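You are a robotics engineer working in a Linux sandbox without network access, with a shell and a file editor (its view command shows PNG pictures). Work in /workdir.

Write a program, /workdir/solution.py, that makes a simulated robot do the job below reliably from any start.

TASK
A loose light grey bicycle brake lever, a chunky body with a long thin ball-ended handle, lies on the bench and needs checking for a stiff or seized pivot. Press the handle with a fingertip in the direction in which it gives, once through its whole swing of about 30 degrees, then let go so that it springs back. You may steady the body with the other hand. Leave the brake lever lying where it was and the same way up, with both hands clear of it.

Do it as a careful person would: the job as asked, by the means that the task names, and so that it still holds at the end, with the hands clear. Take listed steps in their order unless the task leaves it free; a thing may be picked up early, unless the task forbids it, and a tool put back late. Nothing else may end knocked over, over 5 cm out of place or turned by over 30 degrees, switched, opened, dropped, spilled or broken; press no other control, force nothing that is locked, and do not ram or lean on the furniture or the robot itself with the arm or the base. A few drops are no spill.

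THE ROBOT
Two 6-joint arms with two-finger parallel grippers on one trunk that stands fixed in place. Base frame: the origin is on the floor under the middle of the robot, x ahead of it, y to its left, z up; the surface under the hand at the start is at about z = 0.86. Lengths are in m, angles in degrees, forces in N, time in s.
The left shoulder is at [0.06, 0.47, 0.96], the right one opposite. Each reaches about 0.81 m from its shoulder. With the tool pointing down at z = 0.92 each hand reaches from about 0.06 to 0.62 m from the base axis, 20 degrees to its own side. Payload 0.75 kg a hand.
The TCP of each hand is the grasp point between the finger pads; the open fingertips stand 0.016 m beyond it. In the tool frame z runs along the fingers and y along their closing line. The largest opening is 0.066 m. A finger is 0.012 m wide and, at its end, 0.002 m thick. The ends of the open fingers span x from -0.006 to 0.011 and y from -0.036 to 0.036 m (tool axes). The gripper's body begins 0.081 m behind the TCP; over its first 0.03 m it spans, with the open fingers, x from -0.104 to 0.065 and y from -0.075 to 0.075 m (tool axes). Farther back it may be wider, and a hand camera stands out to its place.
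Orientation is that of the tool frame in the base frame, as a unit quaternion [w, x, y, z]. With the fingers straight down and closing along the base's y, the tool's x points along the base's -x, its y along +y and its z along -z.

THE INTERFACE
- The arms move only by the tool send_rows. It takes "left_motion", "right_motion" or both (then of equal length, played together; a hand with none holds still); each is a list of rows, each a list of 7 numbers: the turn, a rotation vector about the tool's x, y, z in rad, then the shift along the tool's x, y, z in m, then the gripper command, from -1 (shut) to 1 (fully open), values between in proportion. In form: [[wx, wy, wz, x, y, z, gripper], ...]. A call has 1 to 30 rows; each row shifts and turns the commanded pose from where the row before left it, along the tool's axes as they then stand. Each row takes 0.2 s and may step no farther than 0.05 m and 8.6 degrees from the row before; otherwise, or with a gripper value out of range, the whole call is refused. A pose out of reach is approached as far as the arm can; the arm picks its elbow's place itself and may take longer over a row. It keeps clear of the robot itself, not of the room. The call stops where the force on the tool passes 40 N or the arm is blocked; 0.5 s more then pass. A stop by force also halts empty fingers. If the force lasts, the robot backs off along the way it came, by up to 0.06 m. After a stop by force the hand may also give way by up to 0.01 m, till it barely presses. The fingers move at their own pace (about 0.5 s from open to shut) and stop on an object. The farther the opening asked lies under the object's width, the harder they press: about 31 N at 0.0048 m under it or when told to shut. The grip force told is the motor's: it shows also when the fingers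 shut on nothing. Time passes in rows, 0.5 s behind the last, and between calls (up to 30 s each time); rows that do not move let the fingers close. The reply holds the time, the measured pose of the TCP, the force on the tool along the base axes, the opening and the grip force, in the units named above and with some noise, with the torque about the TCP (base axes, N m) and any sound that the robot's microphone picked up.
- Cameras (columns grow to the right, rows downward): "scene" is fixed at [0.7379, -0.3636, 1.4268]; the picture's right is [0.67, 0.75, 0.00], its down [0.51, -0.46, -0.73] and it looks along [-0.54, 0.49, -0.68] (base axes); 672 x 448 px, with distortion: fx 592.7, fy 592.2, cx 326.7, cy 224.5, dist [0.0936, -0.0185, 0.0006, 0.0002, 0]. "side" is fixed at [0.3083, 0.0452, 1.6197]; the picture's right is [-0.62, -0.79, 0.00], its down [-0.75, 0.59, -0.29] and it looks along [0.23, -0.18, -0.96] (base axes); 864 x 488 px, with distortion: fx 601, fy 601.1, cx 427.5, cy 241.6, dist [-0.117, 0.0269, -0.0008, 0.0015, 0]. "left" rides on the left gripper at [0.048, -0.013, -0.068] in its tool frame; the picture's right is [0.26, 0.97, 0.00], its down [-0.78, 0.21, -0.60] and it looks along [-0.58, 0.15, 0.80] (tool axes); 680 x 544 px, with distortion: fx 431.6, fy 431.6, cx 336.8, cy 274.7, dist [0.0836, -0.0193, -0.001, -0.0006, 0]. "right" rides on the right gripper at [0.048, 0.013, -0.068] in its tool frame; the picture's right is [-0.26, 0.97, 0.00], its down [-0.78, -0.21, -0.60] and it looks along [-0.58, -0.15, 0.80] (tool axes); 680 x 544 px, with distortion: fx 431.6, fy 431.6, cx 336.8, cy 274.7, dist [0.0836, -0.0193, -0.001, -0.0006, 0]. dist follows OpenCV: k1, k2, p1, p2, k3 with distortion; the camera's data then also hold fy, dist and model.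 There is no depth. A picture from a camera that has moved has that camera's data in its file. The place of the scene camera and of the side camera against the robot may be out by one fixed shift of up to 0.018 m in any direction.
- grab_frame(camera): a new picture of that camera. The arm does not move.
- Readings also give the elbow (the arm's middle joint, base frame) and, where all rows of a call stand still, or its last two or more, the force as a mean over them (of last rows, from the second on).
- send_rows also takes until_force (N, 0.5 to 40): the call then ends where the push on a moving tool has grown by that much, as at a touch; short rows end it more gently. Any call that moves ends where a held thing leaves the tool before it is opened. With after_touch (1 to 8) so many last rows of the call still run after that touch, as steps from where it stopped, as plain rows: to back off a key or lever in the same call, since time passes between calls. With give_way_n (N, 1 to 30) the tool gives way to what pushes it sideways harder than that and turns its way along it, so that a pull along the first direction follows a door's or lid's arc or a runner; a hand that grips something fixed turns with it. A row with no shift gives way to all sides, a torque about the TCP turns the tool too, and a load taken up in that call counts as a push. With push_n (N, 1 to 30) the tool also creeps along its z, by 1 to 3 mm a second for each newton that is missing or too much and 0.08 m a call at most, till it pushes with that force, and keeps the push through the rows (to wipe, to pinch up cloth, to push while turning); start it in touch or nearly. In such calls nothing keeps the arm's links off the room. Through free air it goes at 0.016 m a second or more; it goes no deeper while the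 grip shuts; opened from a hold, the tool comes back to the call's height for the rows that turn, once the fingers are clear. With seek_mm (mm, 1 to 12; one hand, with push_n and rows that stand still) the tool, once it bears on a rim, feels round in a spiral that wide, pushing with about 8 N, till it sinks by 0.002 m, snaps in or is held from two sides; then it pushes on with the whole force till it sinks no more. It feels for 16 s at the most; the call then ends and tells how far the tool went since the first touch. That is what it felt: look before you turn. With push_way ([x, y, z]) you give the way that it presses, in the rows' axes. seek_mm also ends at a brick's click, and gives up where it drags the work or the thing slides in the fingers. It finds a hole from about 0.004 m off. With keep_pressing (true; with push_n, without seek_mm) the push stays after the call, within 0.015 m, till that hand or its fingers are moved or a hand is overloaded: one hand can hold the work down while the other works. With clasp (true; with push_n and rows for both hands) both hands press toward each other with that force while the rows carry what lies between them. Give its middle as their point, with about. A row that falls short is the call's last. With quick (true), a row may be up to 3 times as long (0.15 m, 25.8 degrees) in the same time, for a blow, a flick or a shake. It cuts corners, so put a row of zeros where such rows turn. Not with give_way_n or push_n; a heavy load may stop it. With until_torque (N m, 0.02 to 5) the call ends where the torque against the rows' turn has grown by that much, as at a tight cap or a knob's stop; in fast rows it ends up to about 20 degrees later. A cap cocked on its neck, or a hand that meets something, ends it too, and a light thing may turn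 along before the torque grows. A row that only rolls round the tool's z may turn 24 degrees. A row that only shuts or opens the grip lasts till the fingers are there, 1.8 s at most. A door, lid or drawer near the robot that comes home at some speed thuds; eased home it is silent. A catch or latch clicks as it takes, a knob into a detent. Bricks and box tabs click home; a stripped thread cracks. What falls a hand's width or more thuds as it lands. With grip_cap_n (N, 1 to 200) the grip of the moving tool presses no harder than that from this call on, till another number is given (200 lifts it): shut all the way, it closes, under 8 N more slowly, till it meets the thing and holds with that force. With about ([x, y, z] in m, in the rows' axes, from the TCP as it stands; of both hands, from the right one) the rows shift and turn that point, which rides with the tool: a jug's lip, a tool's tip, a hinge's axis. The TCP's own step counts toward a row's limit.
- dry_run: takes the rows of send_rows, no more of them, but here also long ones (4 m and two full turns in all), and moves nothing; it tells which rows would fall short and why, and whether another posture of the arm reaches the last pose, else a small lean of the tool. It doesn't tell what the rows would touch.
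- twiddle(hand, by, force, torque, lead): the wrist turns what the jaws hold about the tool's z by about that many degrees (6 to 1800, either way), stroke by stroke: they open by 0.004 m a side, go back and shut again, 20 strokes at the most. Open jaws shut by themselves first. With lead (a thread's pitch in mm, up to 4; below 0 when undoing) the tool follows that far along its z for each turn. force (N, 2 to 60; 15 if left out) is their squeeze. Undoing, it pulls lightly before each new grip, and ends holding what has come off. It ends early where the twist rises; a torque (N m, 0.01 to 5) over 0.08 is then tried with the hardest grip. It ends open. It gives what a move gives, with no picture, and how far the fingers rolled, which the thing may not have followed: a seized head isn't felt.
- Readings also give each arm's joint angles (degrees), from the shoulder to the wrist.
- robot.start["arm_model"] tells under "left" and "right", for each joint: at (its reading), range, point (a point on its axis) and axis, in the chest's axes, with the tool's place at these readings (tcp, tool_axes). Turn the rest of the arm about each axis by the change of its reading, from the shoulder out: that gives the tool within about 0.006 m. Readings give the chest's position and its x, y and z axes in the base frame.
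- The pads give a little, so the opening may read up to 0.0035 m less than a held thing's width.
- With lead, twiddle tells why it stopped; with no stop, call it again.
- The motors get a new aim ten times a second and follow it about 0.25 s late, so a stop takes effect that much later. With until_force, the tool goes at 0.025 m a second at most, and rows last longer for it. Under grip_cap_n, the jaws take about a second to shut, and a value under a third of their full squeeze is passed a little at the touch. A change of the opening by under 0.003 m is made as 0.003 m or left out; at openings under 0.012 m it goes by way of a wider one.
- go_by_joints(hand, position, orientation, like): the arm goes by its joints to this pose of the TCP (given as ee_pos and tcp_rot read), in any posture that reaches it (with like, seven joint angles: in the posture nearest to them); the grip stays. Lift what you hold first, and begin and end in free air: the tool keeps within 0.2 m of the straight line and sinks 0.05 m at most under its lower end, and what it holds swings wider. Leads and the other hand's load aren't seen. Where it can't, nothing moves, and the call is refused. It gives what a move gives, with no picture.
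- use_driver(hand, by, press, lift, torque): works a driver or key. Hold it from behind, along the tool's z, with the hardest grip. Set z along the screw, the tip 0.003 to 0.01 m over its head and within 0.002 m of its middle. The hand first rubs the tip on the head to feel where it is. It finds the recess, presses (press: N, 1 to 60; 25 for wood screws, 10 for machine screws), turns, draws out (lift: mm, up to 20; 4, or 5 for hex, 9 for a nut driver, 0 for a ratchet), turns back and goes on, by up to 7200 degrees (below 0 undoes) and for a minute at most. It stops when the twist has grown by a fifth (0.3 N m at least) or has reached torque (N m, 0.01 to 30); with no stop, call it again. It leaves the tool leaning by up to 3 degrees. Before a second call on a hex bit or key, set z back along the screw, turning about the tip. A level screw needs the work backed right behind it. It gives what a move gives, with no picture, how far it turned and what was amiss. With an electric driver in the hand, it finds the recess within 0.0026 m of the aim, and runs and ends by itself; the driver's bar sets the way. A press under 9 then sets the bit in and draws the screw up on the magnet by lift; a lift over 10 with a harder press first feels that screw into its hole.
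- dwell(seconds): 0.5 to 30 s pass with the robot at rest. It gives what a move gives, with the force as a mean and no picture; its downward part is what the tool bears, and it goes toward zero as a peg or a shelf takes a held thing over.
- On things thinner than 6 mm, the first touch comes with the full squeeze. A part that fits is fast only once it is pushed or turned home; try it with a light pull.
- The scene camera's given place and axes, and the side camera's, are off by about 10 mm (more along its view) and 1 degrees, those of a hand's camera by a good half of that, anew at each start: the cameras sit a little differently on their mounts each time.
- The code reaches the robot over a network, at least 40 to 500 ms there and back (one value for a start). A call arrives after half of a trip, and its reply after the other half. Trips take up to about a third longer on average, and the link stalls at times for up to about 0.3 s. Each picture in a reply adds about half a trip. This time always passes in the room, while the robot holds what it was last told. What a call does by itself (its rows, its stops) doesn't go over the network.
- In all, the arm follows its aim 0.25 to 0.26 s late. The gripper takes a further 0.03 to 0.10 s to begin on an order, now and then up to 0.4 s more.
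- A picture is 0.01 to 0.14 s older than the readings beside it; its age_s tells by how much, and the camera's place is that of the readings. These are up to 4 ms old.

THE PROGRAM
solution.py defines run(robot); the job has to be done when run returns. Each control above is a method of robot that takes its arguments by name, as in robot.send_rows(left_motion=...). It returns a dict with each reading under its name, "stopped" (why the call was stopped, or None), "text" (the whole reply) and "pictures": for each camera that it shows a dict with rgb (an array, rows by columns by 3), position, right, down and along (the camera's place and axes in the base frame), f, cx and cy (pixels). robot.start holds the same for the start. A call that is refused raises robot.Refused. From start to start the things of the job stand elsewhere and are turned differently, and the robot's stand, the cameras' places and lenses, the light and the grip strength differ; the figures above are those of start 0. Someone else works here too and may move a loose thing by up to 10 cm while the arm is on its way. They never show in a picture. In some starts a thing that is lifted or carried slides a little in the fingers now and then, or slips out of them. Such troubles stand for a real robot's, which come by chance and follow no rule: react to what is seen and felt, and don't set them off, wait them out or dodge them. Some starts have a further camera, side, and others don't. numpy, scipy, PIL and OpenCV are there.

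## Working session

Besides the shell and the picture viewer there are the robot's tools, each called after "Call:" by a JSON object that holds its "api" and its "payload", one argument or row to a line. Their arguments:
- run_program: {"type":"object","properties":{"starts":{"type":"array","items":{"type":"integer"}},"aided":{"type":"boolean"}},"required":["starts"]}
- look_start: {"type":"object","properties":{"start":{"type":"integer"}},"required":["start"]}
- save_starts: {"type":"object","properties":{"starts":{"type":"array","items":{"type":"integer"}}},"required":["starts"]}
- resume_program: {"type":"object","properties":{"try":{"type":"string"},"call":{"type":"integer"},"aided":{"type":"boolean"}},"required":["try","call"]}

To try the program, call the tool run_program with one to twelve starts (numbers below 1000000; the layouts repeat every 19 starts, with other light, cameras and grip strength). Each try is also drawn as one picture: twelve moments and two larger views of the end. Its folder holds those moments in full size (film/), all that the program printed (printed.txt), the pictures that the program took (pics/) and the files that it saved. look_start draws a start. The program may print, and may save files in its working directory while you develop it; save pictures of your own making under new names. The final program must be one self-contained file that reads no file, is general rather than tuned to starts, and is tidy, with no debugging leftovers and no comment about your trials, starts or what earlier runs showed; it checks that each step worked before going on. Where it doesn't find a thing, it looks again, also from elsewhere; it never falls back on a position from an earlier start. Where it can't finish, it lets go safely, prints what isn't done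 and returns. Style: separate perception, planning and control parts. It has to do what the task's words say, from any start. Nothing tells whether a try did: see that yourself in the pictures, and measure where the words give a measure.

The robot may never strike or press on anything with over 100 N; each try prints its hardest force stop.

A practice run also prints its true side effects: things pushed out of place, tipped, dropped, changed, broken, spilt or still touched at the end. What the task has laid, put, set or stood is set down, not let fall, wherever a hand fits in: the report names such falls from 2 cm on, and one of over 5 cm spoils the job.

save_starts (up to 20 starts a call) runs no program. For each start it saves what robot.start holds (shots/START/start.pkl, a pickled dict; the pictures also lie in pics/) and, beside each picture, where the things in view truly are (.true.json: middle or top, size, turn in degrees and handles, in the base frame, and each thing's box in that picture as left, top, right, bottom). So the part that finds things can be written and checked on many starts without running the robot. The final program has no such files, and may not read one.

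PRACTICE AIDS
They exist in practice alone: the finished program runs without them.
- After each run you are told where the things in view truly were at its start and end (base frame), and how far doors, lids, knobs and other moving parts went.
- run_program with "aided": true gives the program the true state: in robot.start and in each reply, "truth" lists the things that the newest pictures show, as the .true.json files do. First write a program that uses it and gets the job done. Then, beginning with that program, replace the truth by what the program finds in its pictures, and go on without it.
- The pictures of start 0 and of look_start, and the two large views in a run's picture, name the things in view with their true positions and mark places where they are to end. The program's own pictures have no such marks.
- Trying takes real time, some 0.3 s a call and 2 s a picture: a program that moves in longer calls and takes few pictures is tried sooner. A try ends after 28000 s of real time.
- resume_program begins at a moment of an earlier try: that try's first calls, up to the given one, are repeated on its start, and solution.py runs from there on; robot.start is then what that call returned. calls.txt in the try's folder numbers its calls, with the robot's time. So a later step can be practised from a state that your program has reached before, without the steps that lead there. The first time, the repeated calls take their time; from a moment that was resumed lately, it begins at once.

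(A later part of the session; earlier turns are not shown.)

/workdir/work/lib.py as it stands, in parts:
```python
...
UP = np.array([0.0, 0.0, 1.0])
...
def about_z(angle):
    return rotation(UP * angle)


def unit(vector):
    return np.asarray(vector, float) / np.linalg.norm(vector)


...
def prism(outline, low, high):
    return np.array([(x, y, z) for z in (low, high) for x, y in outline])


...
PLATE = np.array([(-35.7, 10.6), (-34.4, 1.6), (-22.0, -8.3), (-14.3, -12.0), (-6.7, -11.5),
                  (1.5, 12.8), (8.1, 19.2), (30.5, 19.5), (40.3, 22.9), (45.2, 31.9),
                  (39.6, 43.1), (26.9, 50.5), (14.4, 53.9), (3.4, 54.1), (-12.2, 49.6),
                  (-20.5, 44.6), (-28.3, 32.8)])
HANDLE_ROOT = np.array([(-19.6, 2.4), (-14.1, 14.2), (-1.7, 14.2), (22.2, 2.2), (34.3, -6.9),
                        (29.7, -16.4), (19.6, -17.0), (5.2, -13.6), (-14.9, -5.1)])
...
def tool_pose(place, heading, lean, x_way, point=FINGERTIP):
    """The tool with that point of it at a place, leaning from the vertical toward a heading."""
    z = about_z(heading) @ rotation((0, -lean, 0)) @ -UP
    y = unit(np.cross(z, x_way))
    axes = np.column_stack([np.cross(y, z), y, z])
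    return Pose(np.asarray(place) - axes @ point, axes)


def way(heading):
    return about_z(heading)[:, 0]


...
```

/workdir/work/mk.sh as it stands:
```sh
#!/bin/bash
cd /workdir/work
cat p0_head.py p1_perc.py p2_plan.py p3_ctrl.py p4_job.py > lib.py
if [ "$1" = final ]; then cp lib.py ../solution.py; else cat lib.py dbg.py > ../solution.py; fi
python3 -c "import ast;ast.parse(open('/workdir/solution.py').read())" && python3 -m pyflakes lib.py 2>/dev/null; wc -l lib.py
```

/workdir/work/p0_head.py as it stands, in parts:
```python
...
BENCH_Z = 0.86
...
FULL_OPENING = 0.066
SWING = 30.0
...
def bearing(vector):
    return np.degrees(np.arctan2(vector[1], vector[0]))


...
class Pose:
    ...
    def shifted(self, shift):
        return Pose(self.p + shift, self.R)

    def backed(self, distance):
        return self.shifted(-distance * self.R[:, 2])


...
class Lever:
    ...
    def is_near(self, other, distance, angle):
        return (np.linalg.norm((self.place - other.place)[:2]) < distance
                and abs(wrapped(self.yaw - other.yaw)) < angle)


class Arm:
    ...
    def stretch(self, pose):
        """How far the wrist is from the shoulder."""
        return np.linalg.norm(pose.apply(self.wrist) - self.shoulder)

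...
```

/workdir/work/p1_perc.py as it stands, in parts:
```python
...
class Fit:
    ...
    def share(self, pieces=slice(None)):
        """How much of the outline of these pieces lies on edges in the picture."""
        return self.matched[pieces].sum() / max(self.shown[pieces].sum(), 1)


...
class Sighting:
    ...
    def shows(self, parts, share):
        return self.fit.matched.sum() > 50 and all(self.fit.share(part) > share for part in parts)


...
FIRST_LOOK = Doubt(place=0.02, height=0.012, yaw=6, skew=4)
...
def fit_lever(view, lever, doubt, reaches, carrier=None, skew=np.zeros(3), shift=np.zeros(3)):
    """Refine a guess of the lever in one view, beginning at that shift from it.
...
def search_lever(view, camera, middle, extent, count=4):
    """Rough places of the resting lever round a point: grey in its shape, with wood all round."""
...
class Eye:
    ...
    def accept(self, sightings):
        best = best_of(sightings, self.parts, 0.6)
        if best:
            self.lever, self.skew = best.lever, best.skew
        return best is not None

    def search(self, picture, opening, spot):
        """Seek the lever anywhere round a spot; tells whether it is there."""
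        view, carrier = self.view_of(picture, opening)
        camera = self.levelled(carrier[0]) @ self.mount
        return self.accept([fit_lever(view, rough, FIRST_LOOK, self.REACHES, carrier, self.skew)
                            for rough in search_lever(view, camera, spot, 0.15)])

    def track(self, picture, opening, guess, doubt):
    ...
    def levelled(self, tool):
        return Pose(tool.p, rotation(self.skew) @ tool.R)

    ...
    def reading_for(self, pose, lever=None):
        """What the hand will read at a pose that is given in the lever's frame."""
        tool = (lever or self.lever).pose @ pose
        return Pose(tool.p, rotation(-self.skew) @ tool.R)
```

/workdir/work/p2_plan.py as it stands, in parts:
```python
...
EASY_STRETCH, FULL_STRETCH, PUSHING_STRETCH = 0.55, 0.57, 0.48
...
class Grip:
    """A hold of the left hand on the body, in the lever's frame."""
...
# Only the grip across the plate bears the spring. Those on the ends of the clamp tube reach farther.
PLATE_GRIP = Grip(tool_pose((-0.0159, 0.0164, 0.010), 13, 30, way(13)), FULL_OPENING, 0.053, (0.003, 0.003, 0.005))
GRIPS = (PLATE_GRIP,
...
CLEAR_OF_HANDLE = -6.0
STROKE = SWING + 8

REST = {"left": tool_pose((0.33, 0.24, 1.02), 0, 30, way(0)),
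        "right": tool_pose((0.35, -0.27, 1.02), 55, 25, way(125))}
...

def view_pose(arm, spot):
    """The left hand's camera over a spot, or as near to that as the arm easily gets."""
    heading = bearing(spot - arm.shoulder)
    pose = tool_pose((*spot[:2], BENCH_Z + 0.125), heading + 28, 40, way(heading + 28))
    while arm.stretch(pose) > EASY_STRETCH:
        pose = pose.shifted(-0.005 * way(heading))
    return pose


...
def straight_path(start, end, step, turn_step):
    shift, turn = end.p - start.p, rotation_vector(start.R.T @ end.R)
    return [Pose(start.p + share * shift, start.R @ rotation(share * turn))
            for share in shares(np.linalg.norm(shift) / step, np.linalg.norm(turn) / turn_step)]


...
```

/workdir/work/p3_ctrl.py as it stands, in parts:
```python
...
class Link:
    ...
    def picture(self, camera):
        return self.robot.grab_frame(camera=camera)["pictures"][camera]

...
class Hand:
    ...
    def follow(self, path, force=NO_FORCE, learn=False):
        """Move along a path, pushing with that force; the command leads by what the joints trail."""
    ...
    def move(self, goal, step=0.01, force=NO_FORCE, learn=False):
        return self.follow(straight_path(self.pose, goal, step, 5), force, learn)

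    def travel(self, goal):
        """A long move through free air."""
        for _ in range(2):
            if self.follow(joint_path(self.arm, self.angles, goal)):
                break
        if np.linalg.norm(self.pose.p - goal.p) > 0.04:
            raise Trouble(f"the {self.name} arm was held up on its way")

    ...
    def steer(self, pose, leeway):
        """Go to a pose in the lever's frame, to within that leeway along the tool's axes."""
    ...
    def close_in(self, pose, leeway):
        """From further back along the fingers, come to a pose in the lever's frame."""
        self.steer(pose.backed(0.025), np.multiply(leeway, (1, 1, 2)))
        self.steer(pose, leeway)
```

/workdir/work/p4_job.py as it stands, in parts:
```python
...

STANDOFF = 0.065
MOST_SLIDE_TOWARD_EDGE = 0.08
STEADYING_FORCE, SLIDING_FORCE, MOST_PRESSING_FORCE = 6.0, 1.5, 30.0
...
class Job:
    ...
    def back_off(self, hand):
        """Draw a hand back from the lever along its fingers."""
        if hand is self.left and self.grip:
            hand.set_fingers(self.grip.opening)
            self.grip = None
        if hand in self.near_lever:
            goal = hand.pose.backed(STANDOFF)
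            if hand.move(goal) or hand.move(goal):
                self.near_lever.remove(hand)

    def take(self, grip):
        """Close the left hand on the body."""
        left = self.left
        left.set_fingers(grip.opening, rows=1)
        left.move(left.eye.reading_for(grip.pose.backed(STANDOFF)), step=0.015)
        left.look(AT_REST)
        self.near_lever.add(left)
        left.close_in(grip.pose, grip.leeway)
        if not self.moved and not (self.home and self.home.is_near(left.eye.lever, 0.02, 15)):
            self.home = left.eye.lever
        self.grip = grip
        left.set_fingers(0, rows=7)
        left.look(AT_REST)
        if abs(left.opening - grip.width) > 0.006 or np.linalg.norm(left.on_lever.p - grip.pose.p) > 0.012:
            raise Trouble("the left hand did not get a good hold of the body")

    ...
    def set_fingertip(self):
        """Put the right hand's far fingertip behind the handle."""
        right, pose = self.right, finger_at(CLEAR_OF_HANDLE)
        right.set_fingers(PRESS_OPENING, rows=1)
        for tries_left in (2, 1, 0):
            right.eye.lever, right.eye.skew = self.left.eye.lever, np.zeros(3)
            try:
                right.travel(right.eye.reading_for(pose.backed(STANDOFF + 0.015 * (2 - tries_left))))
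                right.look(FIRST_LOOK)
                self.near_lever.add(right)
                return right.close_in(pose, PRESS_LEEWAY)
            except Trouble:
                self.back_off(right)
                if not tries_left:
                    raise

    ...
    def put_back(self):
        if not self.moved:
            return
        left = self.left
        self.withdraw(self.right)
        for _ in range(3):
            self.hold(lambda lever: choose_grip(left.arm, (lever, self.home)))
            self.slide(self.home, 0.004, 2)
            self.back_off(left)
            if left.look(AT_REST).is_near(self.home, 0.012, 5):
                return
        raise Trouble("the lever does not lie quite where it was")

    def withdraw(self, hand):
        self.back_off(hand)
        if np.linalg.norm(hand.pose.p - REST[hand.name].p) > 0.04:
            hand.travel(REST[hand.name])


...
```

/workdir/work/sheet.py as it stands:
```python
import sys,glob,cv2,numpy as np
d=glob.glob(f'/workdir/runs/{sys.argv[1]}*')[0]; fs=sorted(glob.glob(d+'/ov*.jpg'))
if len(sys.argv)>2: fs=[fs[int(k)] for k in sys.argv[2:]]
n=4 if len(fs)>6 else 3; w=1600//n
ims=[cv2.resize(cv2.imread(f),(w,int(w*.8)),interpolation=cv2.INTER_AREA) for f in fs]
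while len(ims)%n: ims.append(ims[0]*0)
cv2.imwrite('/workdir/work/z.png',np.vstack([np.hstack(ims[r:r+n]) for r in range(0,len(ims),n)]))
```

View /workdir/work/z.png

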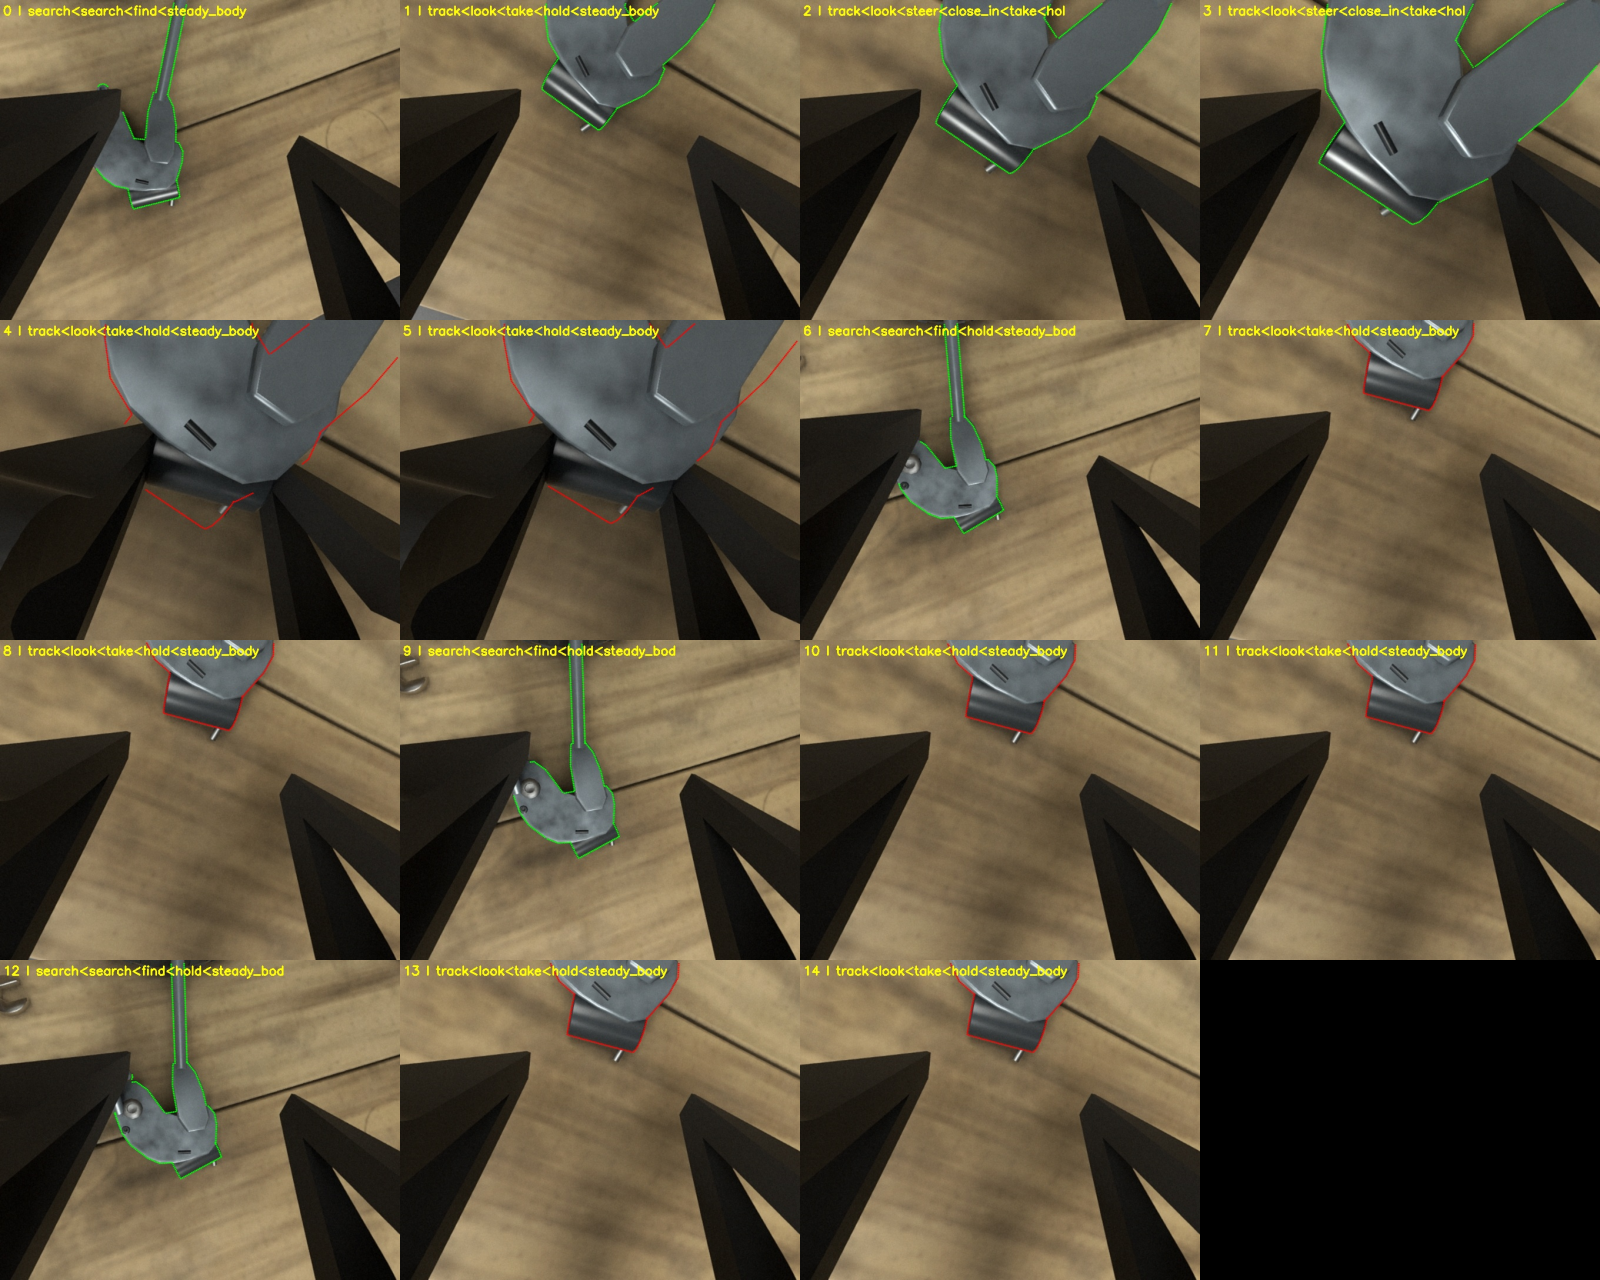

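```bash
cd /workdir/work; cat > wid.py <<'E'
from lib import *
from scipy.spatial import ConvexHull
from scipy.optimize import linprog
np.set_printoptions(precision=1,suppress=True,linewidth=220)
def cyl(a,b,r):
    a=np.array(a,float);b=np.array(b,float);ax=unit(b-a);u=unit(np.cross(ax,UP if abs(ax[2])<.9 else (1,0,0)));t=np.linspace(0,2*np.pi,32,endpoint=False)[:,None]
    c=r*(np.cos(t)*u+np.sin(t)*np.cross(ax,u)); return np.vstack([a+c,b+c])
P=[prism(PLATE,22.9,28.6),cyl((-29.9,37.7,13.7),(-35.6,1.1,13.9),12.2),cyl((0,0,.5),(0,0,24),5.6)]
def H(p): return np.unique(ConvexHull(p).equations.round(6),axis=0)
E_=[H(p) for p in P]; EH=[H(prism(HANDLE_ROOT,29.9,35.5)@about_z(-30).T)]
def side(T,eqs,s):
    # extreme tool-y of the body inside the pad's outline (pad slope included)
    best=(-99,None,None)
    for k,e in enumerate(eqs):
        A=e[:,:3]@T.R; b=-(e[:,3]+e[:,:3]@(T.p*1e3))
        A=np.vstack([A,[0,0,1],[1,0,8.3/39.4],[-1,0,13.2/39.4]]); b=np.r_[b,15.4,10.3+15.4*8.3/39.4,-.5+15.4*13.2/39.4]
        c=np.array([0,s,3.3/39.4]); r=linprog(-c,A_ub=A,b_ub=b,bounds=(None,None))
        if r.status==0:
            v=c@r.x-15.4*3.3/39.4+.5
            if v>best[0]: best=(v,k,T.R@r.x+T.p*1e3)
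    return best
if __name__=='__main__':
  for lean,z in ((30,10),(30,6),(24,8)):
    print('lean',lean,'z',z)
    xs=np.arange(-16,1,2.)
    print('   x   ',' '.join('%13.0f'%x for x in xs))
    for h in (1,5,9,13,17,21,25,29):
        row=[]
        for x in xs:
            T=tool_pose(about_z(h)@[x/1e3,.02,z/1e3],h,lean,way(h))
            a,b=side(T,E_,-1),side(T,E_,1); hh=side(T,EH,1)
            row.append('%5.1f %s%s %4.1f'%(a[0]+b[0],'PTp'[a[1]],'PTp'[b[1]],min(b[0]-hh[0],99)))
        print('h %4d '%h,' '.join(row))
E
python3 wid.py
```

```text
lean 30 z 10
   x              -16           -14           -12           -10            -8            -6            -4            -2             0
h    1   58.2 PP 99.0  59.6 PP 19.0  60.7 PP 12.9  61.1 PP 10.0  61.6 PP  7.2  62.0 PP  4.4  62.5 PP  1.5  62.9 PP -1.3  63.4 PP -3.7
h    5   56.8 PP 99.0  57.8 PP 99.0  58.8 PP 13.1  59.9 PP 10.0  60.7 PP  6.8  61.0 PP  3.5  61.3 PP  0.2  61.6 PP -3.0  61.9 PP -5.3
h    9   54.1 PP 99.0  56.4 PP 99.0  57.4 PP 13.6  58.4 PP 10.0  59.2 PP  6.3  59.9 PP  2.5  60.3 PP -1.4  60.5 PP -4.6  60.7 PP -7.3
h   13   55.4 TP 99.0  55.4 TP 99.0  55.5 PP 14.4  57.2 PP 10.2  57.8 PP  5.7  58.4 PP  1.1  58.9 PP -3.5  59.5 PP -6.5  59.6 PP -9.6
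h   17   57.1 TP 99.0  57.3 TP 99.0  57.4 TP 15.6  57.3 TP 10.4  56.8 TP  4.8  57.0 PP -0.7  57.5 PP -5.4  57.9 PP -8.9  58.3 PP -12.5
h   21   58.3 TP 99.0  58.8 TP 99.0  59.2 TP 99.0  59.1 TP 10.7  58.6 TP  3.7  58.1 TP -3.3  57.5 TP -7.8  56.8 TP -12.0  56.8 PP -16.2
h   25   59.2 TP 99.0  59.9 TP 99.0  60.6 TP 99.0  60.5 TP 11.5  60.1 TP  2.1  59.7 TP -5.9  59.2 TP -11.0  58.6 TP -16.1  57.9 TP -19.6
h   29   59.8 TP 99.0  60.7 TP 99.0  61.4 TP 99.0  61.2 TP 13.3  61.0 TP -0.8  60.8 TP -9.1  60.5 Tp -15.4  60.1 Tp -20.0  59.6 Tp -22.9
lean 30 z 6
   x              -16           -14           -12           -10            -8            -6            -4            -2             0
h    1   56.1 PP 99.0  58.2 PP 99.0  59.3 PP 14.7  60.1 PP 11.9  60.6 PP  9.0  61.0 PP  6.2  61.5 PP  3.4  61.9 PP  0.6  62.4 PP -2.3
h    5   54.8 PP 99.0  56.5 PP 99.0  57.5 PP 15.2  58.5 PP 12.0  59.5 PP  8.9  60.1 PP  5.6  60.4 PP  2.4  60.7 PP -0.9  61.0 PP -3.8
h    9   53.0 TP 99.0  54.2 PP 99.0  56.0 PP 15.9  57.0 PP 12.4  58.0 PP  8.8  58.7 PP  5.0  59.5 PP  1.1  59.7 PP -2.7  59.9 PP -5.5
h   13   55.0 TP 99.0  55.1 TP 99.0  55.1 TP 99.0  55.5 PP 12.9  56.7 PP  8.6  57.3 PP  4.1  57.9 PP -0.5  58.4 PP -4.5  58.9 PP -7.6
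h   17   56.3 TP 99.0  56.7 TP 99.0  56.9 TP 99.0  57.2 TP 13.8  56.9 TP  8.5  56.5 TP  2.9  56.5 PP -2.6  56.9 PP -6.6  57.3 PP -10.2
h   21   57.3 TP 99.0  57.8 TP 99.0  58.4 TP 99.0  58.9 TP 15.3  58.6 TP  8.3  58.2 TP  1.3  57.8 TP -5.0  57.2 TP -9.2  56.7 TP -13.5
h   25   58.0 TP 99.0  58.7 TP 99.0  59.4 TP 99.0  59.9 TP 99.0  59.8 TP  8.2  59.6 TP -1.2  59.2 TP -7.6  58.8 TP -12.7  58.3 TP -17.8
h   29   58.5 TP 99.0  59.4 TP 99.0  60.3 TP 99.0  60.6 TP 99.0  60.5 TP  8.4  60.3 TP -4.9  60.4 Tp -11.0  60.3 Tp -17.2  60.1 Tp -20.6
lean 24 z 8
   x              -16           -14           -12           -10            -8            -6            -4            -2             0
h    1   58.7 PP 99.0  59.8 PP 13.4  60.5 PP 10.5  61.0 PP  7.7  61.5 PP  4.9  61.9 PP  2.1  62.4 PP -0.7  62.9 PP -3.2  63.4 PP -5.2
h    5   56.9 PP 99.0  57.9 PP 13.6  58.9 PP 10.4  59.9 PP  7.3  60.4 PP  4.1  60.8 PP  0.8  61.1 PP -2.4  61.4 PP -4.9  61.7 PP -7.2
h    9   54.8 PP 99.0  56.4 PP 14.1  57.4 PP 10.5  58.4 PP  6.9  59.2 PP  3.1  59.9 PP -0.7  60.1 PP -4.1  60.3 PP -6.7  60.4 PP -9.4
h   13   55.2 TP 99.0  55.2 TP 14.9  56.1 PP 10.7  57.1 PP  6.4  57.7 PP  1.9  58.3 PP -2.7  58.9 PP -6.0  59.3 PP -9.0  59.4 PP -12.1
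h   17   57.0 TP 99.0  57.2 TP 16.2  57.3 TP 11.2  56.9 TP  5.8  56.5 PP  0.2  56.9 PP -4.7  57.3 PP -8.3  57.8 PP -11.8  58.2 PP -15.4
h   21   58.3 TP 99.0  58.8 TP 99.0  59.2 TP 11.9  58.7 TP  4.9  58.2 TP -2.1  57.6 TP -7.0  57.0 TP -11.2  56.3 PP -15.5  56.6 PP -18.6
h   25   59.2 TP 99.0  59.9 TP 99.0  60.4 TP 13.1  60.2 TP  3.7  59.8 TP -5.0  59.4 TP -10.0  58.8 TP -15.1  58.1 TP -19.1  57.4 TP -21.7
h   29   59.9 TP 99.0  60.8 TP 99.0  61.1 TP 15.7  60.9 TP  1.6  60.8 TP -8.0  60.6 TP -14.3  60.4 Tp -19.3  59.9 Tp -22.2  59.3 Tp -25.1
```

```bash
cd /workdir/work
python3 - <<'E'
def sub(f,a,b):
    s=open(f).read(); assert a in s,(f,a); open(f,'w').write(s.replace(a,b))
sub('p1_perc.py','''        return self.fit.matched.sum() > 50 and all(self.fit.share(part) > share for part in parts)
''','''        """Whether those of these parts that are in view lie on edges in the picture."""
        parts = [part for part in parts if self.fit.shown[part].sum() > 30]
        return (sum(self.fit.matched[part].sum() for part in parts) > 50
                and all(self.fit.share(part) > share for part in parts))
''')
sub('p1_perc.py','''        camera = self.levelled(carrier[0]) @ self.mount
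        return self.accept([fit_lever(view, rough, FIRST_LOOK, self.REACHES, carrier, self.skew)
                            for rough in search_lever(view, camera, spot, 0.15)])
''','''        return self.accept([fit_lever(view, rough, FIRST_LOOK, self.REACHES, carrier)
                            for rough in search_lever(view, carrier[0] @ self.mount, spot, 0.15)])
''')
sub('p2_plan.py','Grip(tool_pose((-0.0159, 0.0164, 0.010), 13, 30, way(13)), FULL_OPENING, 0.053, (0.003, 0.003, 0.005))','Grip(tool_pose((-0.0114, 0.0174, 0.010), 12, 32, way(12)), FULL_OPENING, 0.055, (0.002, 0.003, 0.005))')
sub('p2_plan.py','''def view_pose(arm, spot):
    """The left hand's camera over a spot, or as near to that as the arm easily gets."""
    heading = bearing(spot - arm.shoulder)
    pose = tool_pose((*spot[:2], BENCH_Z + 0.125), heading + 28, 40, way(heading + 28))
    while arm.stretch(pose) > EASY_STRETCH:
        pose = pose.shifted(-0.005 * way(heading))
    return pose
''','''def within_reach(arm, pose):
    """A pose in free air, drawn in toward the shoulder till the arm gets there easily."""
    while arm.stretch(pose) > EASY_STRETCH:
        pose = pose.shifted(-0.003 * way(bearing(pose.p - arm.shoulder)))
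    return pose


def view_pose(arm, spot):
    """The left hand's camera over a spot on the bench."""
    heading = bearing(spot - arm.shoulder) + 28
    return within_reach(arm, tool_pose((*spot[:2], BENCH_Z + 0.125), heading, 40, way(heading)))


def standoff(arm, pose, height=0.04):
    """Clear above the lever, from where the fingers can come in to a pose."""
    return within_reach(arm, pose.backed(RUN_IN).shifted(height * UP))
''')
sub('p2_plan.py','''STROKE = SWING + 8
''','''STROKE = SWING + 8
RUN_IN = 0.028
''')
sub('p3_ctrl.py','pose.backed(0.025)','pose.backed(RUN_IN)')
sub('p3_ctrl.py','''        self.steer(pose, leeway)

''','''        self.steer(pose, leeway)

    def back_out(self):
        """Leave the lever along the fingers and then upward; tells whether the hand got clear."""
        start = self.pose
        turn, end = start.backed(RUN_IN), standoff(self.arm, start)
        return self.follow(straight_path(start, turn, 0.01, 5) + straight_path(turn, end, 0.01, 5)) or self.move(end)

''')
sub('p4_job.py','STANDOFF = 0.065\n','')
sub('p4_job.py','''        if hand in self.near_lever:
            goal = hand.pose.backed(STANDOFF)
            if hand.move(goal) or hand.move(goal):
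                self.near_lever.remove(hand)
''','''        if hand in self.near_lever and hand.back_out():
            self.near_lever.remove(hand)
''')
sub('p4_job.py','left.move(left.eye.reading_for(grip.pose.backed(STANDOFF)), step=0.015)','left.move(standoff(left.arm, left.eye.reading_for(grip.pose)), step=0.015)')
sub('p4_job.py','''        if not self.moved and not (self.home and self.home.is_near(left.eye.lever, 0.02, 15)):''','''        if not self.moved and not (self.home and self.home.is_near(left.eye.lever, 0.03, 180)):''')
sub('p4_job.py','right.travel(right.eye.reading_for(pose.backed(STANDOFF + 0.015 * (2 - tries_left))))','right.travel(standoff(right.arm, right.eye.reading_for(pose), 0.07 - 0.015 * tries_left))')
sub('p4_job.py','''        if not self.moved:
            return
        left = self.left
        self.withdraw(self.right)
''','''        if not self.home:
            return
        left = self.left
        self.withdraw(self.right)
''')
E
./mk.sh; python3 tplan.py | cut -c1-100 | head -12
```

```text
1069 lib.py
[  56.  -14.  116.  -28.   63. -115.] 0.3700338607923121 [ 27. -16. 116.  14.  59.  75.] 0.370782215
(0.48, 0) shift [0. 0.] turn -18.0 grip 1 wd home 0.532 work 0.555 R 0.549 0.444 [  57.   46.   58. 
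(0.38, 0.05) shift [0. 0.] turn -12.0 grip 0 wd home 0.497 work 0.474 R 0.514 0.419 [ 65.  30.  88. 
(0.48, 0.05) shift [-20. -20.] turn -18.0 grip 0 wd home 0.545 work 0.520 R 0.547 0.450 [  57.   38.
(0.38, 0) shift [0. 0.] turn -12.0 grip 0 wd home 0.543 work 0.519 R 0.485 0.382 [ 67.  38.  73. -34
(0.53, 0.15) shift [-80. -70.] turn -24.0 grip 0 wd home 0.499 work 0.466 R 0.550 0.478 [  53.   28.
(0.38, 0.1) shift [0. 0.] turn -12.0 grip 0 wd home 0.453 work 0.430 R 0.546 0.458 [ 62.  23. 101. -
(0.53, 0.1) shift [-40. -50.] turn -30.0 grip 0 wd home 0.535 work 0.507 R 0.546 0.480 [  50.   36. 
(0.43, 0.05) shift [  0. -10.] turn -12.0 grip 0 wd home 0.519 work 0.505 R 0.547 0.442 [  60.   35.
(0.48, 0.15) shift [-30. -70.] turn -24.0 grip 0 wd home 0.466 work 0.466 R 0.550 0.478 [  53.   28.
(0.53, 0) shift [-30.   0.] turn -24.0 grip 1 wd home 0.559 work 0.558 R 0.547 0.453 [  54.   47.   
(0.53, -0.1) the lever is out of the left hand's reach
```

Call:
{"api": "run_program", "payload": {
  "starts": [4],
  "aided": true
}}

```text
start 4: the program ran to its end; ended at 79 s after 55 calls; force stops 0; side effects: brake lever was pushed out of place; picture: runs/011_start4/film.png
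truly, at the start (base frame, m): brake lever arm middle [0.449, -0.058, 0.903], turned to -0.0 degrees (shut 0.0, open 30.0); brake lever middle [0.38, 0.0, 0.882], turned -90.0 degrees; spanner middle [0.53, 0.17, 0.864], turned -96.0 degrees; hex key middle [0.61, 0.21, 0.862], turned -110.0 degrees; scooter wheel middle [0.61, -0.05, 0.885], turned 180.0 degrees; hub nut middle [0.67, 0.095, 0.944], turned 180.0 degrees; nut middle [0.59, 0.27, 0.864], turned -140.0 degrees; sanding block middle [0.54, -0.28, 0.875], turned -170.0 degrees; wheel hub middle [0.67, 0.095, 0.909], turned 180.0 degrees; nut middle [0.59, 0.305, 0.864], turned -160.0 degrees; nut middle [0.59, 0.34, 0.864], turned 180.0 degrees; cross screwdriver middle [0.51, 0.41, 0.875], turned -85.0 degrees; right bench drawer middle [0.424, -0.3, 0.723], slid to 0.0 (shut 0.0, open 0.34); grease tin middle [0.67, 0.31, 0.874], turned 180.0 degrees
truly, at the end (base frame, m): brake lever arm middle [0.437, -0.167, 0.903], turned to -0.0 degrees (shut 0.0, open 30.0); sanding block middle [0.54, -0.28, 0.875], turned -170.0 degrees; brake lever middle [0.462, -0.08, 0.882], turned -155.0 degrees; spanner middle [0.53, 0.17, 0.864], turned -96.0 degrees; cross screwdriver middle [0.51, 0.41, 0.875], turned -85.0 degrees; right bench drawer middle [0.424, -0.3, 0.723], slid to 0.0 (shut 0.0, open 0.34); nut middle [0.59, 0.27, 0.864], turned -140.0 degrees; hex key middle [0.61, 0.21, 0.862], turned -110.0 degrees; nut middle [0.59, 0.305, 0.864], turned -160.0 degrees; nut middle [0.59, 0.34, 0.864], turned 180.0 degrees; short mudguard middle [0.34, -0.6, 0.886], turned -92.0 degrees; sponge middle [0.68, -0.29, 0.876]; scooter wheel middle [0.61, -0.05, 0.885], turned 180.0 degrees; hub nut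 middle [0.67, 0.095, 0.944], turned 180.0 degrees; grease tin middle [0.67, 0.31, 0.874], turned 180.0 degrees; wheel hub middle [0.67, 0.095, 0.909], turned 180.0 degrees
truly, parts that move: brake lever arm turns from 0 (shut) to 30 (open) degrees: -0 at the start, -0 to 29.6 on the way, -0 at the end; right bench drawer slides from 0 (shut) to 340 (open) mm: 0 at the start, 0 to 0 on the way, 0 at the end; gauge needle turns from 0 (shut) to 240 (open) degrees: -0 at the start, -0 to -0 on the way, -0 at the end; bleed button slides from 0 (shut) to 4 (open) mm: -0 at the start, -0 to -0 on the way, -0 at the end
trouble: the left hand's camera lost sight of the lever
trouble: the left hand's camera lost sight of the lever
trouble: the left hand's camera lost sight of the lever
trouble: the left hand's camera lost sight of the lever
Not done: checking the handle: the left hand's camera lost sight of the lever
trouble: the left hand's camera lost sight of the lever
Not done: putting the lever back: the left hand's camera lost sight of the lever
```

```bash
cd /workdir/work; cat ../runs/011*/log.txt | cut -c1-230
```

```text
t3 r travel<steady_body err [-1.2 -0.8  4.3] 1.0 play [ 0.2  0.8 -0.3 -0.1  0.2  0. ] wd 0.370 F [15.  7.  6.] ff 0.0 w 66.0   
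overview (array([371.1, -24.6, 860. ]), np.float64(0.0)) (-0.0, [0.38, 0.0, 0.882], -90.0, 0)
t13 l travel<find<steady_body err [0.2 2.2 5.3] 0.3 play [-0.2  1.1 -0.4  0.2  0.7  0. ] wd 0.499 F [  7. -14.   0.] ff 0.0 w 66.0   
     look0 l  x4 [390.3 -11.3 852.9] yaw 3.6 sw -0.0 skew [-0.5 -3.3] q 0.96 1.00 n287 mq 1.00 tip [-19.8  -9.1 138.4] T (-0.0, [0.38, 0.0, 0.882], -90.0, 0)
work [0. 0. 0.] -12.0
t18 l move<take<hold<steady_body err [1.3 0.4 1. ] 0.4 play [ 0.1 -0.9  0.8 -0.4 -0.4  0. ] wd 0.547 F [-9. 23. -5.] ff 0.0 w 66.0   
     look1 l  x1 [385.9  -8.8 854.1] yaw 3.7 sw 0.0 skew [ 0.2 -1.3] q 0.91 0.96 n386 mq 1.00 tip [-27.1  25.3  74.4] T (-0.0, [0.38, 0.0, 0.882], -90.0, 0)
t20 l move<steer<close_in<take<hold<stea err [ 1.3  1.7 -0.8] 0.4 play [-0.3 -0.7 -0.3  0.1  0.3 -0.3] wd 0.543 F [-0. -0.  6.] ff 0.0 w 66.0   
     look2 l  x1 [387.5  -7.6 854.8] yaw 4.0 sw 0.0 skew [ 0.7 -1.4] q 0.89 1.00 n336 mq 1.00 tip [-26.9  15.4  32.4] T (-0.0, [0.38, 0.0, 0.882], -90.0, 0)
t22 l move<steer<close_in<take<hold<stea err [ 0.7 -1.  -0.6] 0.2 play [ 0.2 -0.4 -0.7 -0.1  0.5 -0.2] wd 0.541 F [ 2. -5.  5.] ff 0.0 w 66.0   
     look3 l  x1 [388.5  -8.  855.9] yaw 3.8 sw 0.0 skew [ 1.3 -2.6] q 0.87 0.97 n364 mq 1.00 tip [-12.3  17.5   8.9] T (-0.0, [0.38, 0.0, 0.882], -90.0, 0)
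   fingers l 55.2 28.5  
     look4 l  x1 [388.4  -7.6 855.7] yaw 3.6 sw 0.0 skew [ 1.1 -2.7] q 0.85 0.97 n342 mq 1.00 tip [-12.3  17.1   7.8] T (-0.0, [0.38, 0.0, 0.882], -90.0, 0)
t26 l slide<steady_body err [-1.   2.9 -0.1] 0.2 play [ 0.2  1.4  0.1 -0.1  0.4  0.5] wd 0.517 F [  9. -22.  -2.] ff 1.5 w 55.2   
     look5 l  x1 [389.4  -8.  856. ] yaw -8.2 sw -0.0 skew [ 0.4 -2.7] q 0.80 1.00 n333 mq 1.00 tip [-12.5  16.9   7.6] T (-0.0, [0.384, 0.0, 0.882], -102.0, 0)
t28 l move<steady_body err [-0.7  2.9 -0.7] 0.6 play [ 0.2 -0.8  0.3 -0.2  0.1 -0.5] wd 0.513 F [  4. -17.  14.] ff 6.0 w 51.5   
     look6 l  x1 [392.4  -3.9 855.7] yaw -5.0 sw 0.0 skew [-0.4 -2.3] q 0.82 0.96 n277 mq 1.00 tip [-15.2  15.8   4.1] T (-0.0, [0.386, 0.003, 0.882], -99.0, 0)
t33 r travel<set_fingertip<press_handle err [-0.7  1.4 -2.8] 0.3 play [ 0.1 -0.4  0.6 -0.4 -0.3  0.3] wd 0.530 F [-20. -12.  -4.] ff 0.0 w 41.8   
     look7 r  x9 [378.7 -21.9 861.1] yaw -5.9 sw 0.0 skew [4.  3.1] q 0.00 0.96 n167 mq 0.50 tip [115.8 -44.7  86. ] T (-0.0, [0.386, 0.003, 0.882], -99.0, 0)
t36 r move<steer<close_in<set_fingertip< err [ 0.6  0.1 -2.4] 0.4 play [-0.2  2.2 -0.8  0.5  0.5 -0.3] wd 0.498 F [14.  8. -3.] ff 0.0 w 41.8   
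     look8 r  x1 [377.1 -21.5 861.1] yaw -6.0 sw 0.0 skew [4.3 3.4] q 0.00 0.81 n205 mq 0.50 tip [106.7 -68.3  50.9] T (-0.0, [0.386, 0.003, 0.882], -100.0, 0)
t38 r move<steer<close_in<set_fingertip< err [-0.3 -1.3 -1.9] 0.5 play [-0.3 -0.5  0.6  0.4  0.7 -0.6] wd 0.499 F [-16. -12.   1.] ff 0.0 w 41.8   
     look9 r  x1 [377.7 -21.5 860.8] yaw -6.2 sw 0.0 skew [4.3 3.3] q 0.00 0.82 n294 mq 0.50 tip [104.9 -54.6  27.7] T (-0.0, [0.386, 0.003, 0.882], -100.0, 0)
     look10 l  x1 [392.1  -3.9 855.9] yaw -5.3 sw 0.5 skew [-0.4 -2.5] q 0.77 0.97 n266 mq 1.00 tip [-15.1  15.8   4. ] T (-0.0, [0.386, 0.003, 0.882], -100.0, 0)
t41 r advance<press<press_handle err [-0.7  2.9  3.9] 0.7 play [-0.1  1.8 -0.7  0.7  0.3 -0.4] wd 0.455 F [19. 16. -4.] ff 0.0 w 42.8 oF [-1. -2. 11.] [-0.06, -0.09, -0.57] 0.0512  
     look11 l  x1 [392.1  -4.4 855.8] yaw -5.9 sw 6.1 skew [-0.6 -2. ] q 0.84 1.00 n279 mq 1.00 tip [-15.4  15.8   3.9] T (6.6, [0.386, 0.003, 0.882], -100.0, 0)
        finger 6.6 swing 6.1 force 1.1
t43 r advance<press<press_handle err [-1.5  3.4  4.1] 0.8 play [ 0.2  1.7 -0.8 -0.   0.4 -0.2] wd 0.434 F [20. 17. -3.] ff 1.1 w 43.1 oF [-0. -1. 11.] [-0.02, -0.17, -0.75] 0.0512  
     look12 l  x1 [392.   -4.7 856.6] yaw -6.9 sw 13.0 skew [-0.7 -2.5] q 0.76 1.00 n265 mq 1.00 tip [-15.3  15.8   3.7] T (13.3, [0.386, 0.002, 0.882], -101.0, 1)
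        finger 13.3 swing 13.0 force 1.8
t46 r advance<press<press_handle err [-1.9  2.8  4.8] 1.0 play [ 0.1  1.5 -0.5  0.3  0.3 -0.5] wd 0.413 F [21. 18. -2.] ff 1.8 w 43.4 oF [-1. -2. 10.] [0.19, -0.24, -0.92] 0.0512  
     look13 l  x1 [390.6  -6.  856.2] yaw -7.7 sw 19.4 skew [-1.2 -1.8] q 0.77 1.00 n279 mq 1.00 tip [-15.4  15.8   3.8] T (19.5, [0.385, 0.001, 0.883], -102.0, 2)
        finger 19.9 swing 19.4 force 2.1
t48 r advance<press<press_handle err [-1.8  3.4  6.4] 1.4 play [-0.   1.3 -0.5  0.8  0.1 -1.4] wd 0.396 F [20. 19. -2.] ff 2.1 w 43.4 oF [-2. -3. 12.] [0.27, -0.29, -1.14] 0.0521  
     look14 l  x1 [388.5  -9.2 856.5] yaw -10.7 sw 22.8 skew [-1.3 -0.6] q 0.75 0.99 n268 mq 1.00 tip [-16.4  16.3   3.6] T (23.0, [0.383, -0.002, 0.884], -105.0, 2)
        finger 23.8 swing 22.8 force 2.5
t50 r advance<press<press_handle err [-0.8  4.1  6.3] 1.3 play [ 0.   1.5 -0.9  0.4 -0.3 -1. ] wd 0.382 F [21. 19. -4.] ff 2.5 w 43.4 oF [-2. -3. 11.] [0.4, -0.48, -1.35] 0.0533  
     look15 l  x1 [387.3 -12.5 855.9] yaw -14.8 sw 25.8 skew [-0.6 -1.1] q 0.70 0.97 n256 mq 1.00 tip [-17.9  17.1   4.5] T (25.7, [0.384, -0.006, 0.883], -109.0, 1)
        finger 26.8 swing 25.8 force 3.4
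t52 r advance<press<press_handle err [-3.   3.9  5.6] 1.3 play [ 0.2  1.3 -0.5  0.2 -0.4 -0.4] wd 0.369 F [18. 17. -5.] ff 3.4 w 43.4 oF [-4. -4. 11.] [0.24, -0.69, -1.38] 0.0552  
     look16 l  x1 [386.1 -16.  855.6] yaw -21.2 sw 27.5 skew [-1.3 -1.1] q 0.80 0.93 n260 mq 1.00 tip [-21.2  17.3   4.6] T (27.3, [0.385, -0.01, 0.882], -116.0, 1)
        finger 28.8 swing 27.5 force 2.4
t54 r advance<press<press_handle err [-0.4  5.6  6.4] 1.9 play [-0.1  1.5 -0.9  0.4 -0.9 -1.2] wd 0.364 F [19. 19. -7.] ff 2.4 w 43.4 oF [-4. -4. 11.] [0.13, -0.59, -1.54] 0.0555  ['heard: thud']
     look17 l  x1 [381.6 -19.5 856.4] yaw -22.7 sw 29.2 skew [-1.6 -1.4] q 0.75 0.90 n246 mq 1.00 tip [-21.3  17.    4.2] T (29.5, [0.38, -0.013, 0.882], -117.0, 0)
        finger 30.8 swing 29.2 force 3.1
t56 r advance<press<press_handle err [-3.1  0.8  2.1] 0.6 play [ 0. -0.  0.  0. -0. -0.] wd 0.356 F [-2.  0.  1.] ff 3.1 w 41.8 oF [-2.  5.  1.] [0.33, 0.06, 0.25] 0.0 stopped in row 3 (left hand): the held thing left the tool; th
     look18 l FAILED x1 [381.6 -19.5 856.4] yaw -22.7 sw 29.7 skew [-1.6 -1.4] q 0.00 0.00 n0 mq 1.00 tip [-23.6  23.8   3.1] T (-0.0, [0.456, -0.088, 0.882], 167.0, 0)
     look19 l FAILED x9 [381.6 -19.5 856.4] yaw -22.7 sw 29.7 skew [-1.6 -1.4] q 0.00 0.00 n0 mq 1.00 tip [-23.6  23.8   3.1] T (-0.0, [0.456, -0.088, 0.882], 167.0, 0)
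TROUBLE the left hand's camera lost sight of the lever
t58 r advance<let_go<press_handle err [-1.1 -0.  -0.2] 0.6 play [ 0.1 -0.7  0.9  0.5  0.3 -0.3] wd 0.373 F [-11. -10.   1.] ff 1.5 w 41.8 oF [-3.  7. -1.] [0.31, 0.07, 0.19] 0.0  
     look20 l FAILED x1 [381.6 -19.5 856.4] yaw -22.7 sw 21.5 skew [-1.6 -1.4] q 0.00 0.00 n0 mq 1.00 tip [-23.3  23.2   3.4] T (-0.0, [0.459, -0.082, 0.882], -178.0, 0)
     look21 l FAILED x9 [381.6 -19.5 856.4] yaw -22.7 sw 21.5 skew [-1.6 -1.4] q 0.00 0.00 n0 mq 1.00 tip [-23.3  23.2   3.4] T (-0.0, [0.459, -0.082, 0.882], -178.0, 0)
TROUBLE the left hand's camera lost sight of the lever
t60 r advance<let_go<press_handle err [0.4 1.3 0.1] 0.6 play [ 0.1 -0.4  0.6  1.1 -0.3 -1.3] wd 0.412 F [-14. -10.   0.] ff 0.0 w 41.8 oF [-2.  5. -0.] [0.24, 0.02, 0.2] 0.0  
     look22 l FAILED x1 [381.6 -19.5 856.4] yaw -22.7 sw 9.7 skew [-1.6 -1.4] q 0.00 0.00 n0 mq 1.00 tip [-23.3  22.9   3.7] T (-0.0, [0.461, -0.081, 0.882], -162.0, 0)
     look23 l FAILED x9 [381.6 -19.5 856.4] yaw -22.7 sw 9.7 skew [-1.6 -1.4] q 0.00 0.00 n0 mq 1.00 tip [-23.3  22.9   3.7] T (-0.0, [0.461, -0.081, 0.882], -162.0, 0)
TROUBLE the left hand's camera lost sight of the lever
t62 r advance<let_go<press_handle err [0.5 1.4 0.1] 0.4 play [ 0.1 -0.3  0.3  0.6  0.  -0.6] wd 0.429 F [-15.  -9.  -1.] ff 0.0 w 41.8 oF [-2.  4.  0.] [0.21, 0.03, 0.16] 0.0  
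     look24 l FAILED x1 [381.6 -19.5 856.4] yaw -22.7 sw 9.7 skew [-1.6 -1.4] q 0.00 0.00 n0 mq 1.00 tip [-23.2  22.6   3.8] T (-0.0, [0.462, -0.08, 0.882], -156.0, 0)
     look25 l FAILED x9 [381.6 -19.5 856.4] yaw -22.7 sw 9.7 skew [-1.6 -1.4] q 0.00 0.00 n0 mq 1.00 tip [-23.2  22.6   3.8] T (-0.0, [0.462, -0.08, 0.882], -156.0, 0)
TROUBLE the left hand's camera lost sight of the lever
t65 r back_out<back_off<press_handle err [2.6 0.1 6. ] 0.8 play [-0.   1.8  0.1  0.6  0.  -0.5] wd 0.440 F [ -0.  -0. -11.] ff 0.0 w 41.8   
t67 r travel<withdraw<put_back err [-1.6 -0.8  4.4] 1.4 play [-0.3  1.1 -0.2  0.9 -0.5 -1. ] wd 0.369 F [12.  7.  2.] ff 0.0 w 41.8   
t71 l slide<put_back err [-3.7 -4.5  0.4] 0.9 play [ 0.1 -0.4  0.2  0.3 -0.3 -0.4] wd 0.561 F [-9. 26.  0.] ff 1.5 w 0.0   
     look26 l FAILED x1 [384.5 -13.  856.3] yaw 3.2 sw 0.0 skew [-1.6 -1.4] q 0.00 0.00 n0 mq 1.00 tip [-23.   21.9   3.6] T (-0.0, [0.462, -0.08, 0.882], -155.0, 0)
     look27 l FAILED x9 [384.5 -13.  856.3] yaw 3.2 sw 0.0 skew [-1.6 -1.4] q 0.00 0.00 n0 mq 1.00 tip [-23.   21.9   3.6] T (-0.0, [0.462, -0.08, 0.882], -155.0, 0)
TROUBLE the left hand's camera lost sight of the lever
   fingers l 66.0 0.0  
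t76 l back_out<back_off<withdraw err [-2.1 -4.4  0.9] 0.7 play [ 0.   2.  -1.3  0.  -0.2 -0.2] wd 0.551 F [  8. -25.  -1.] ff 0.0 w 66.0   
t79 l travel<withdraw err [-3.  -0.6  4.9] 1.8 play [ 0.3  0.4 -0.2  0.4 -0.4  0.1] wd 0.368 F [  6. -12.   6.] ff 0.0 w 66.0   
```

```bash
cd /workdir/work; python3 sheet.py 011 3 4 6 7 8 9 11 13 14 15 16 17
```

```text
(no output)
```

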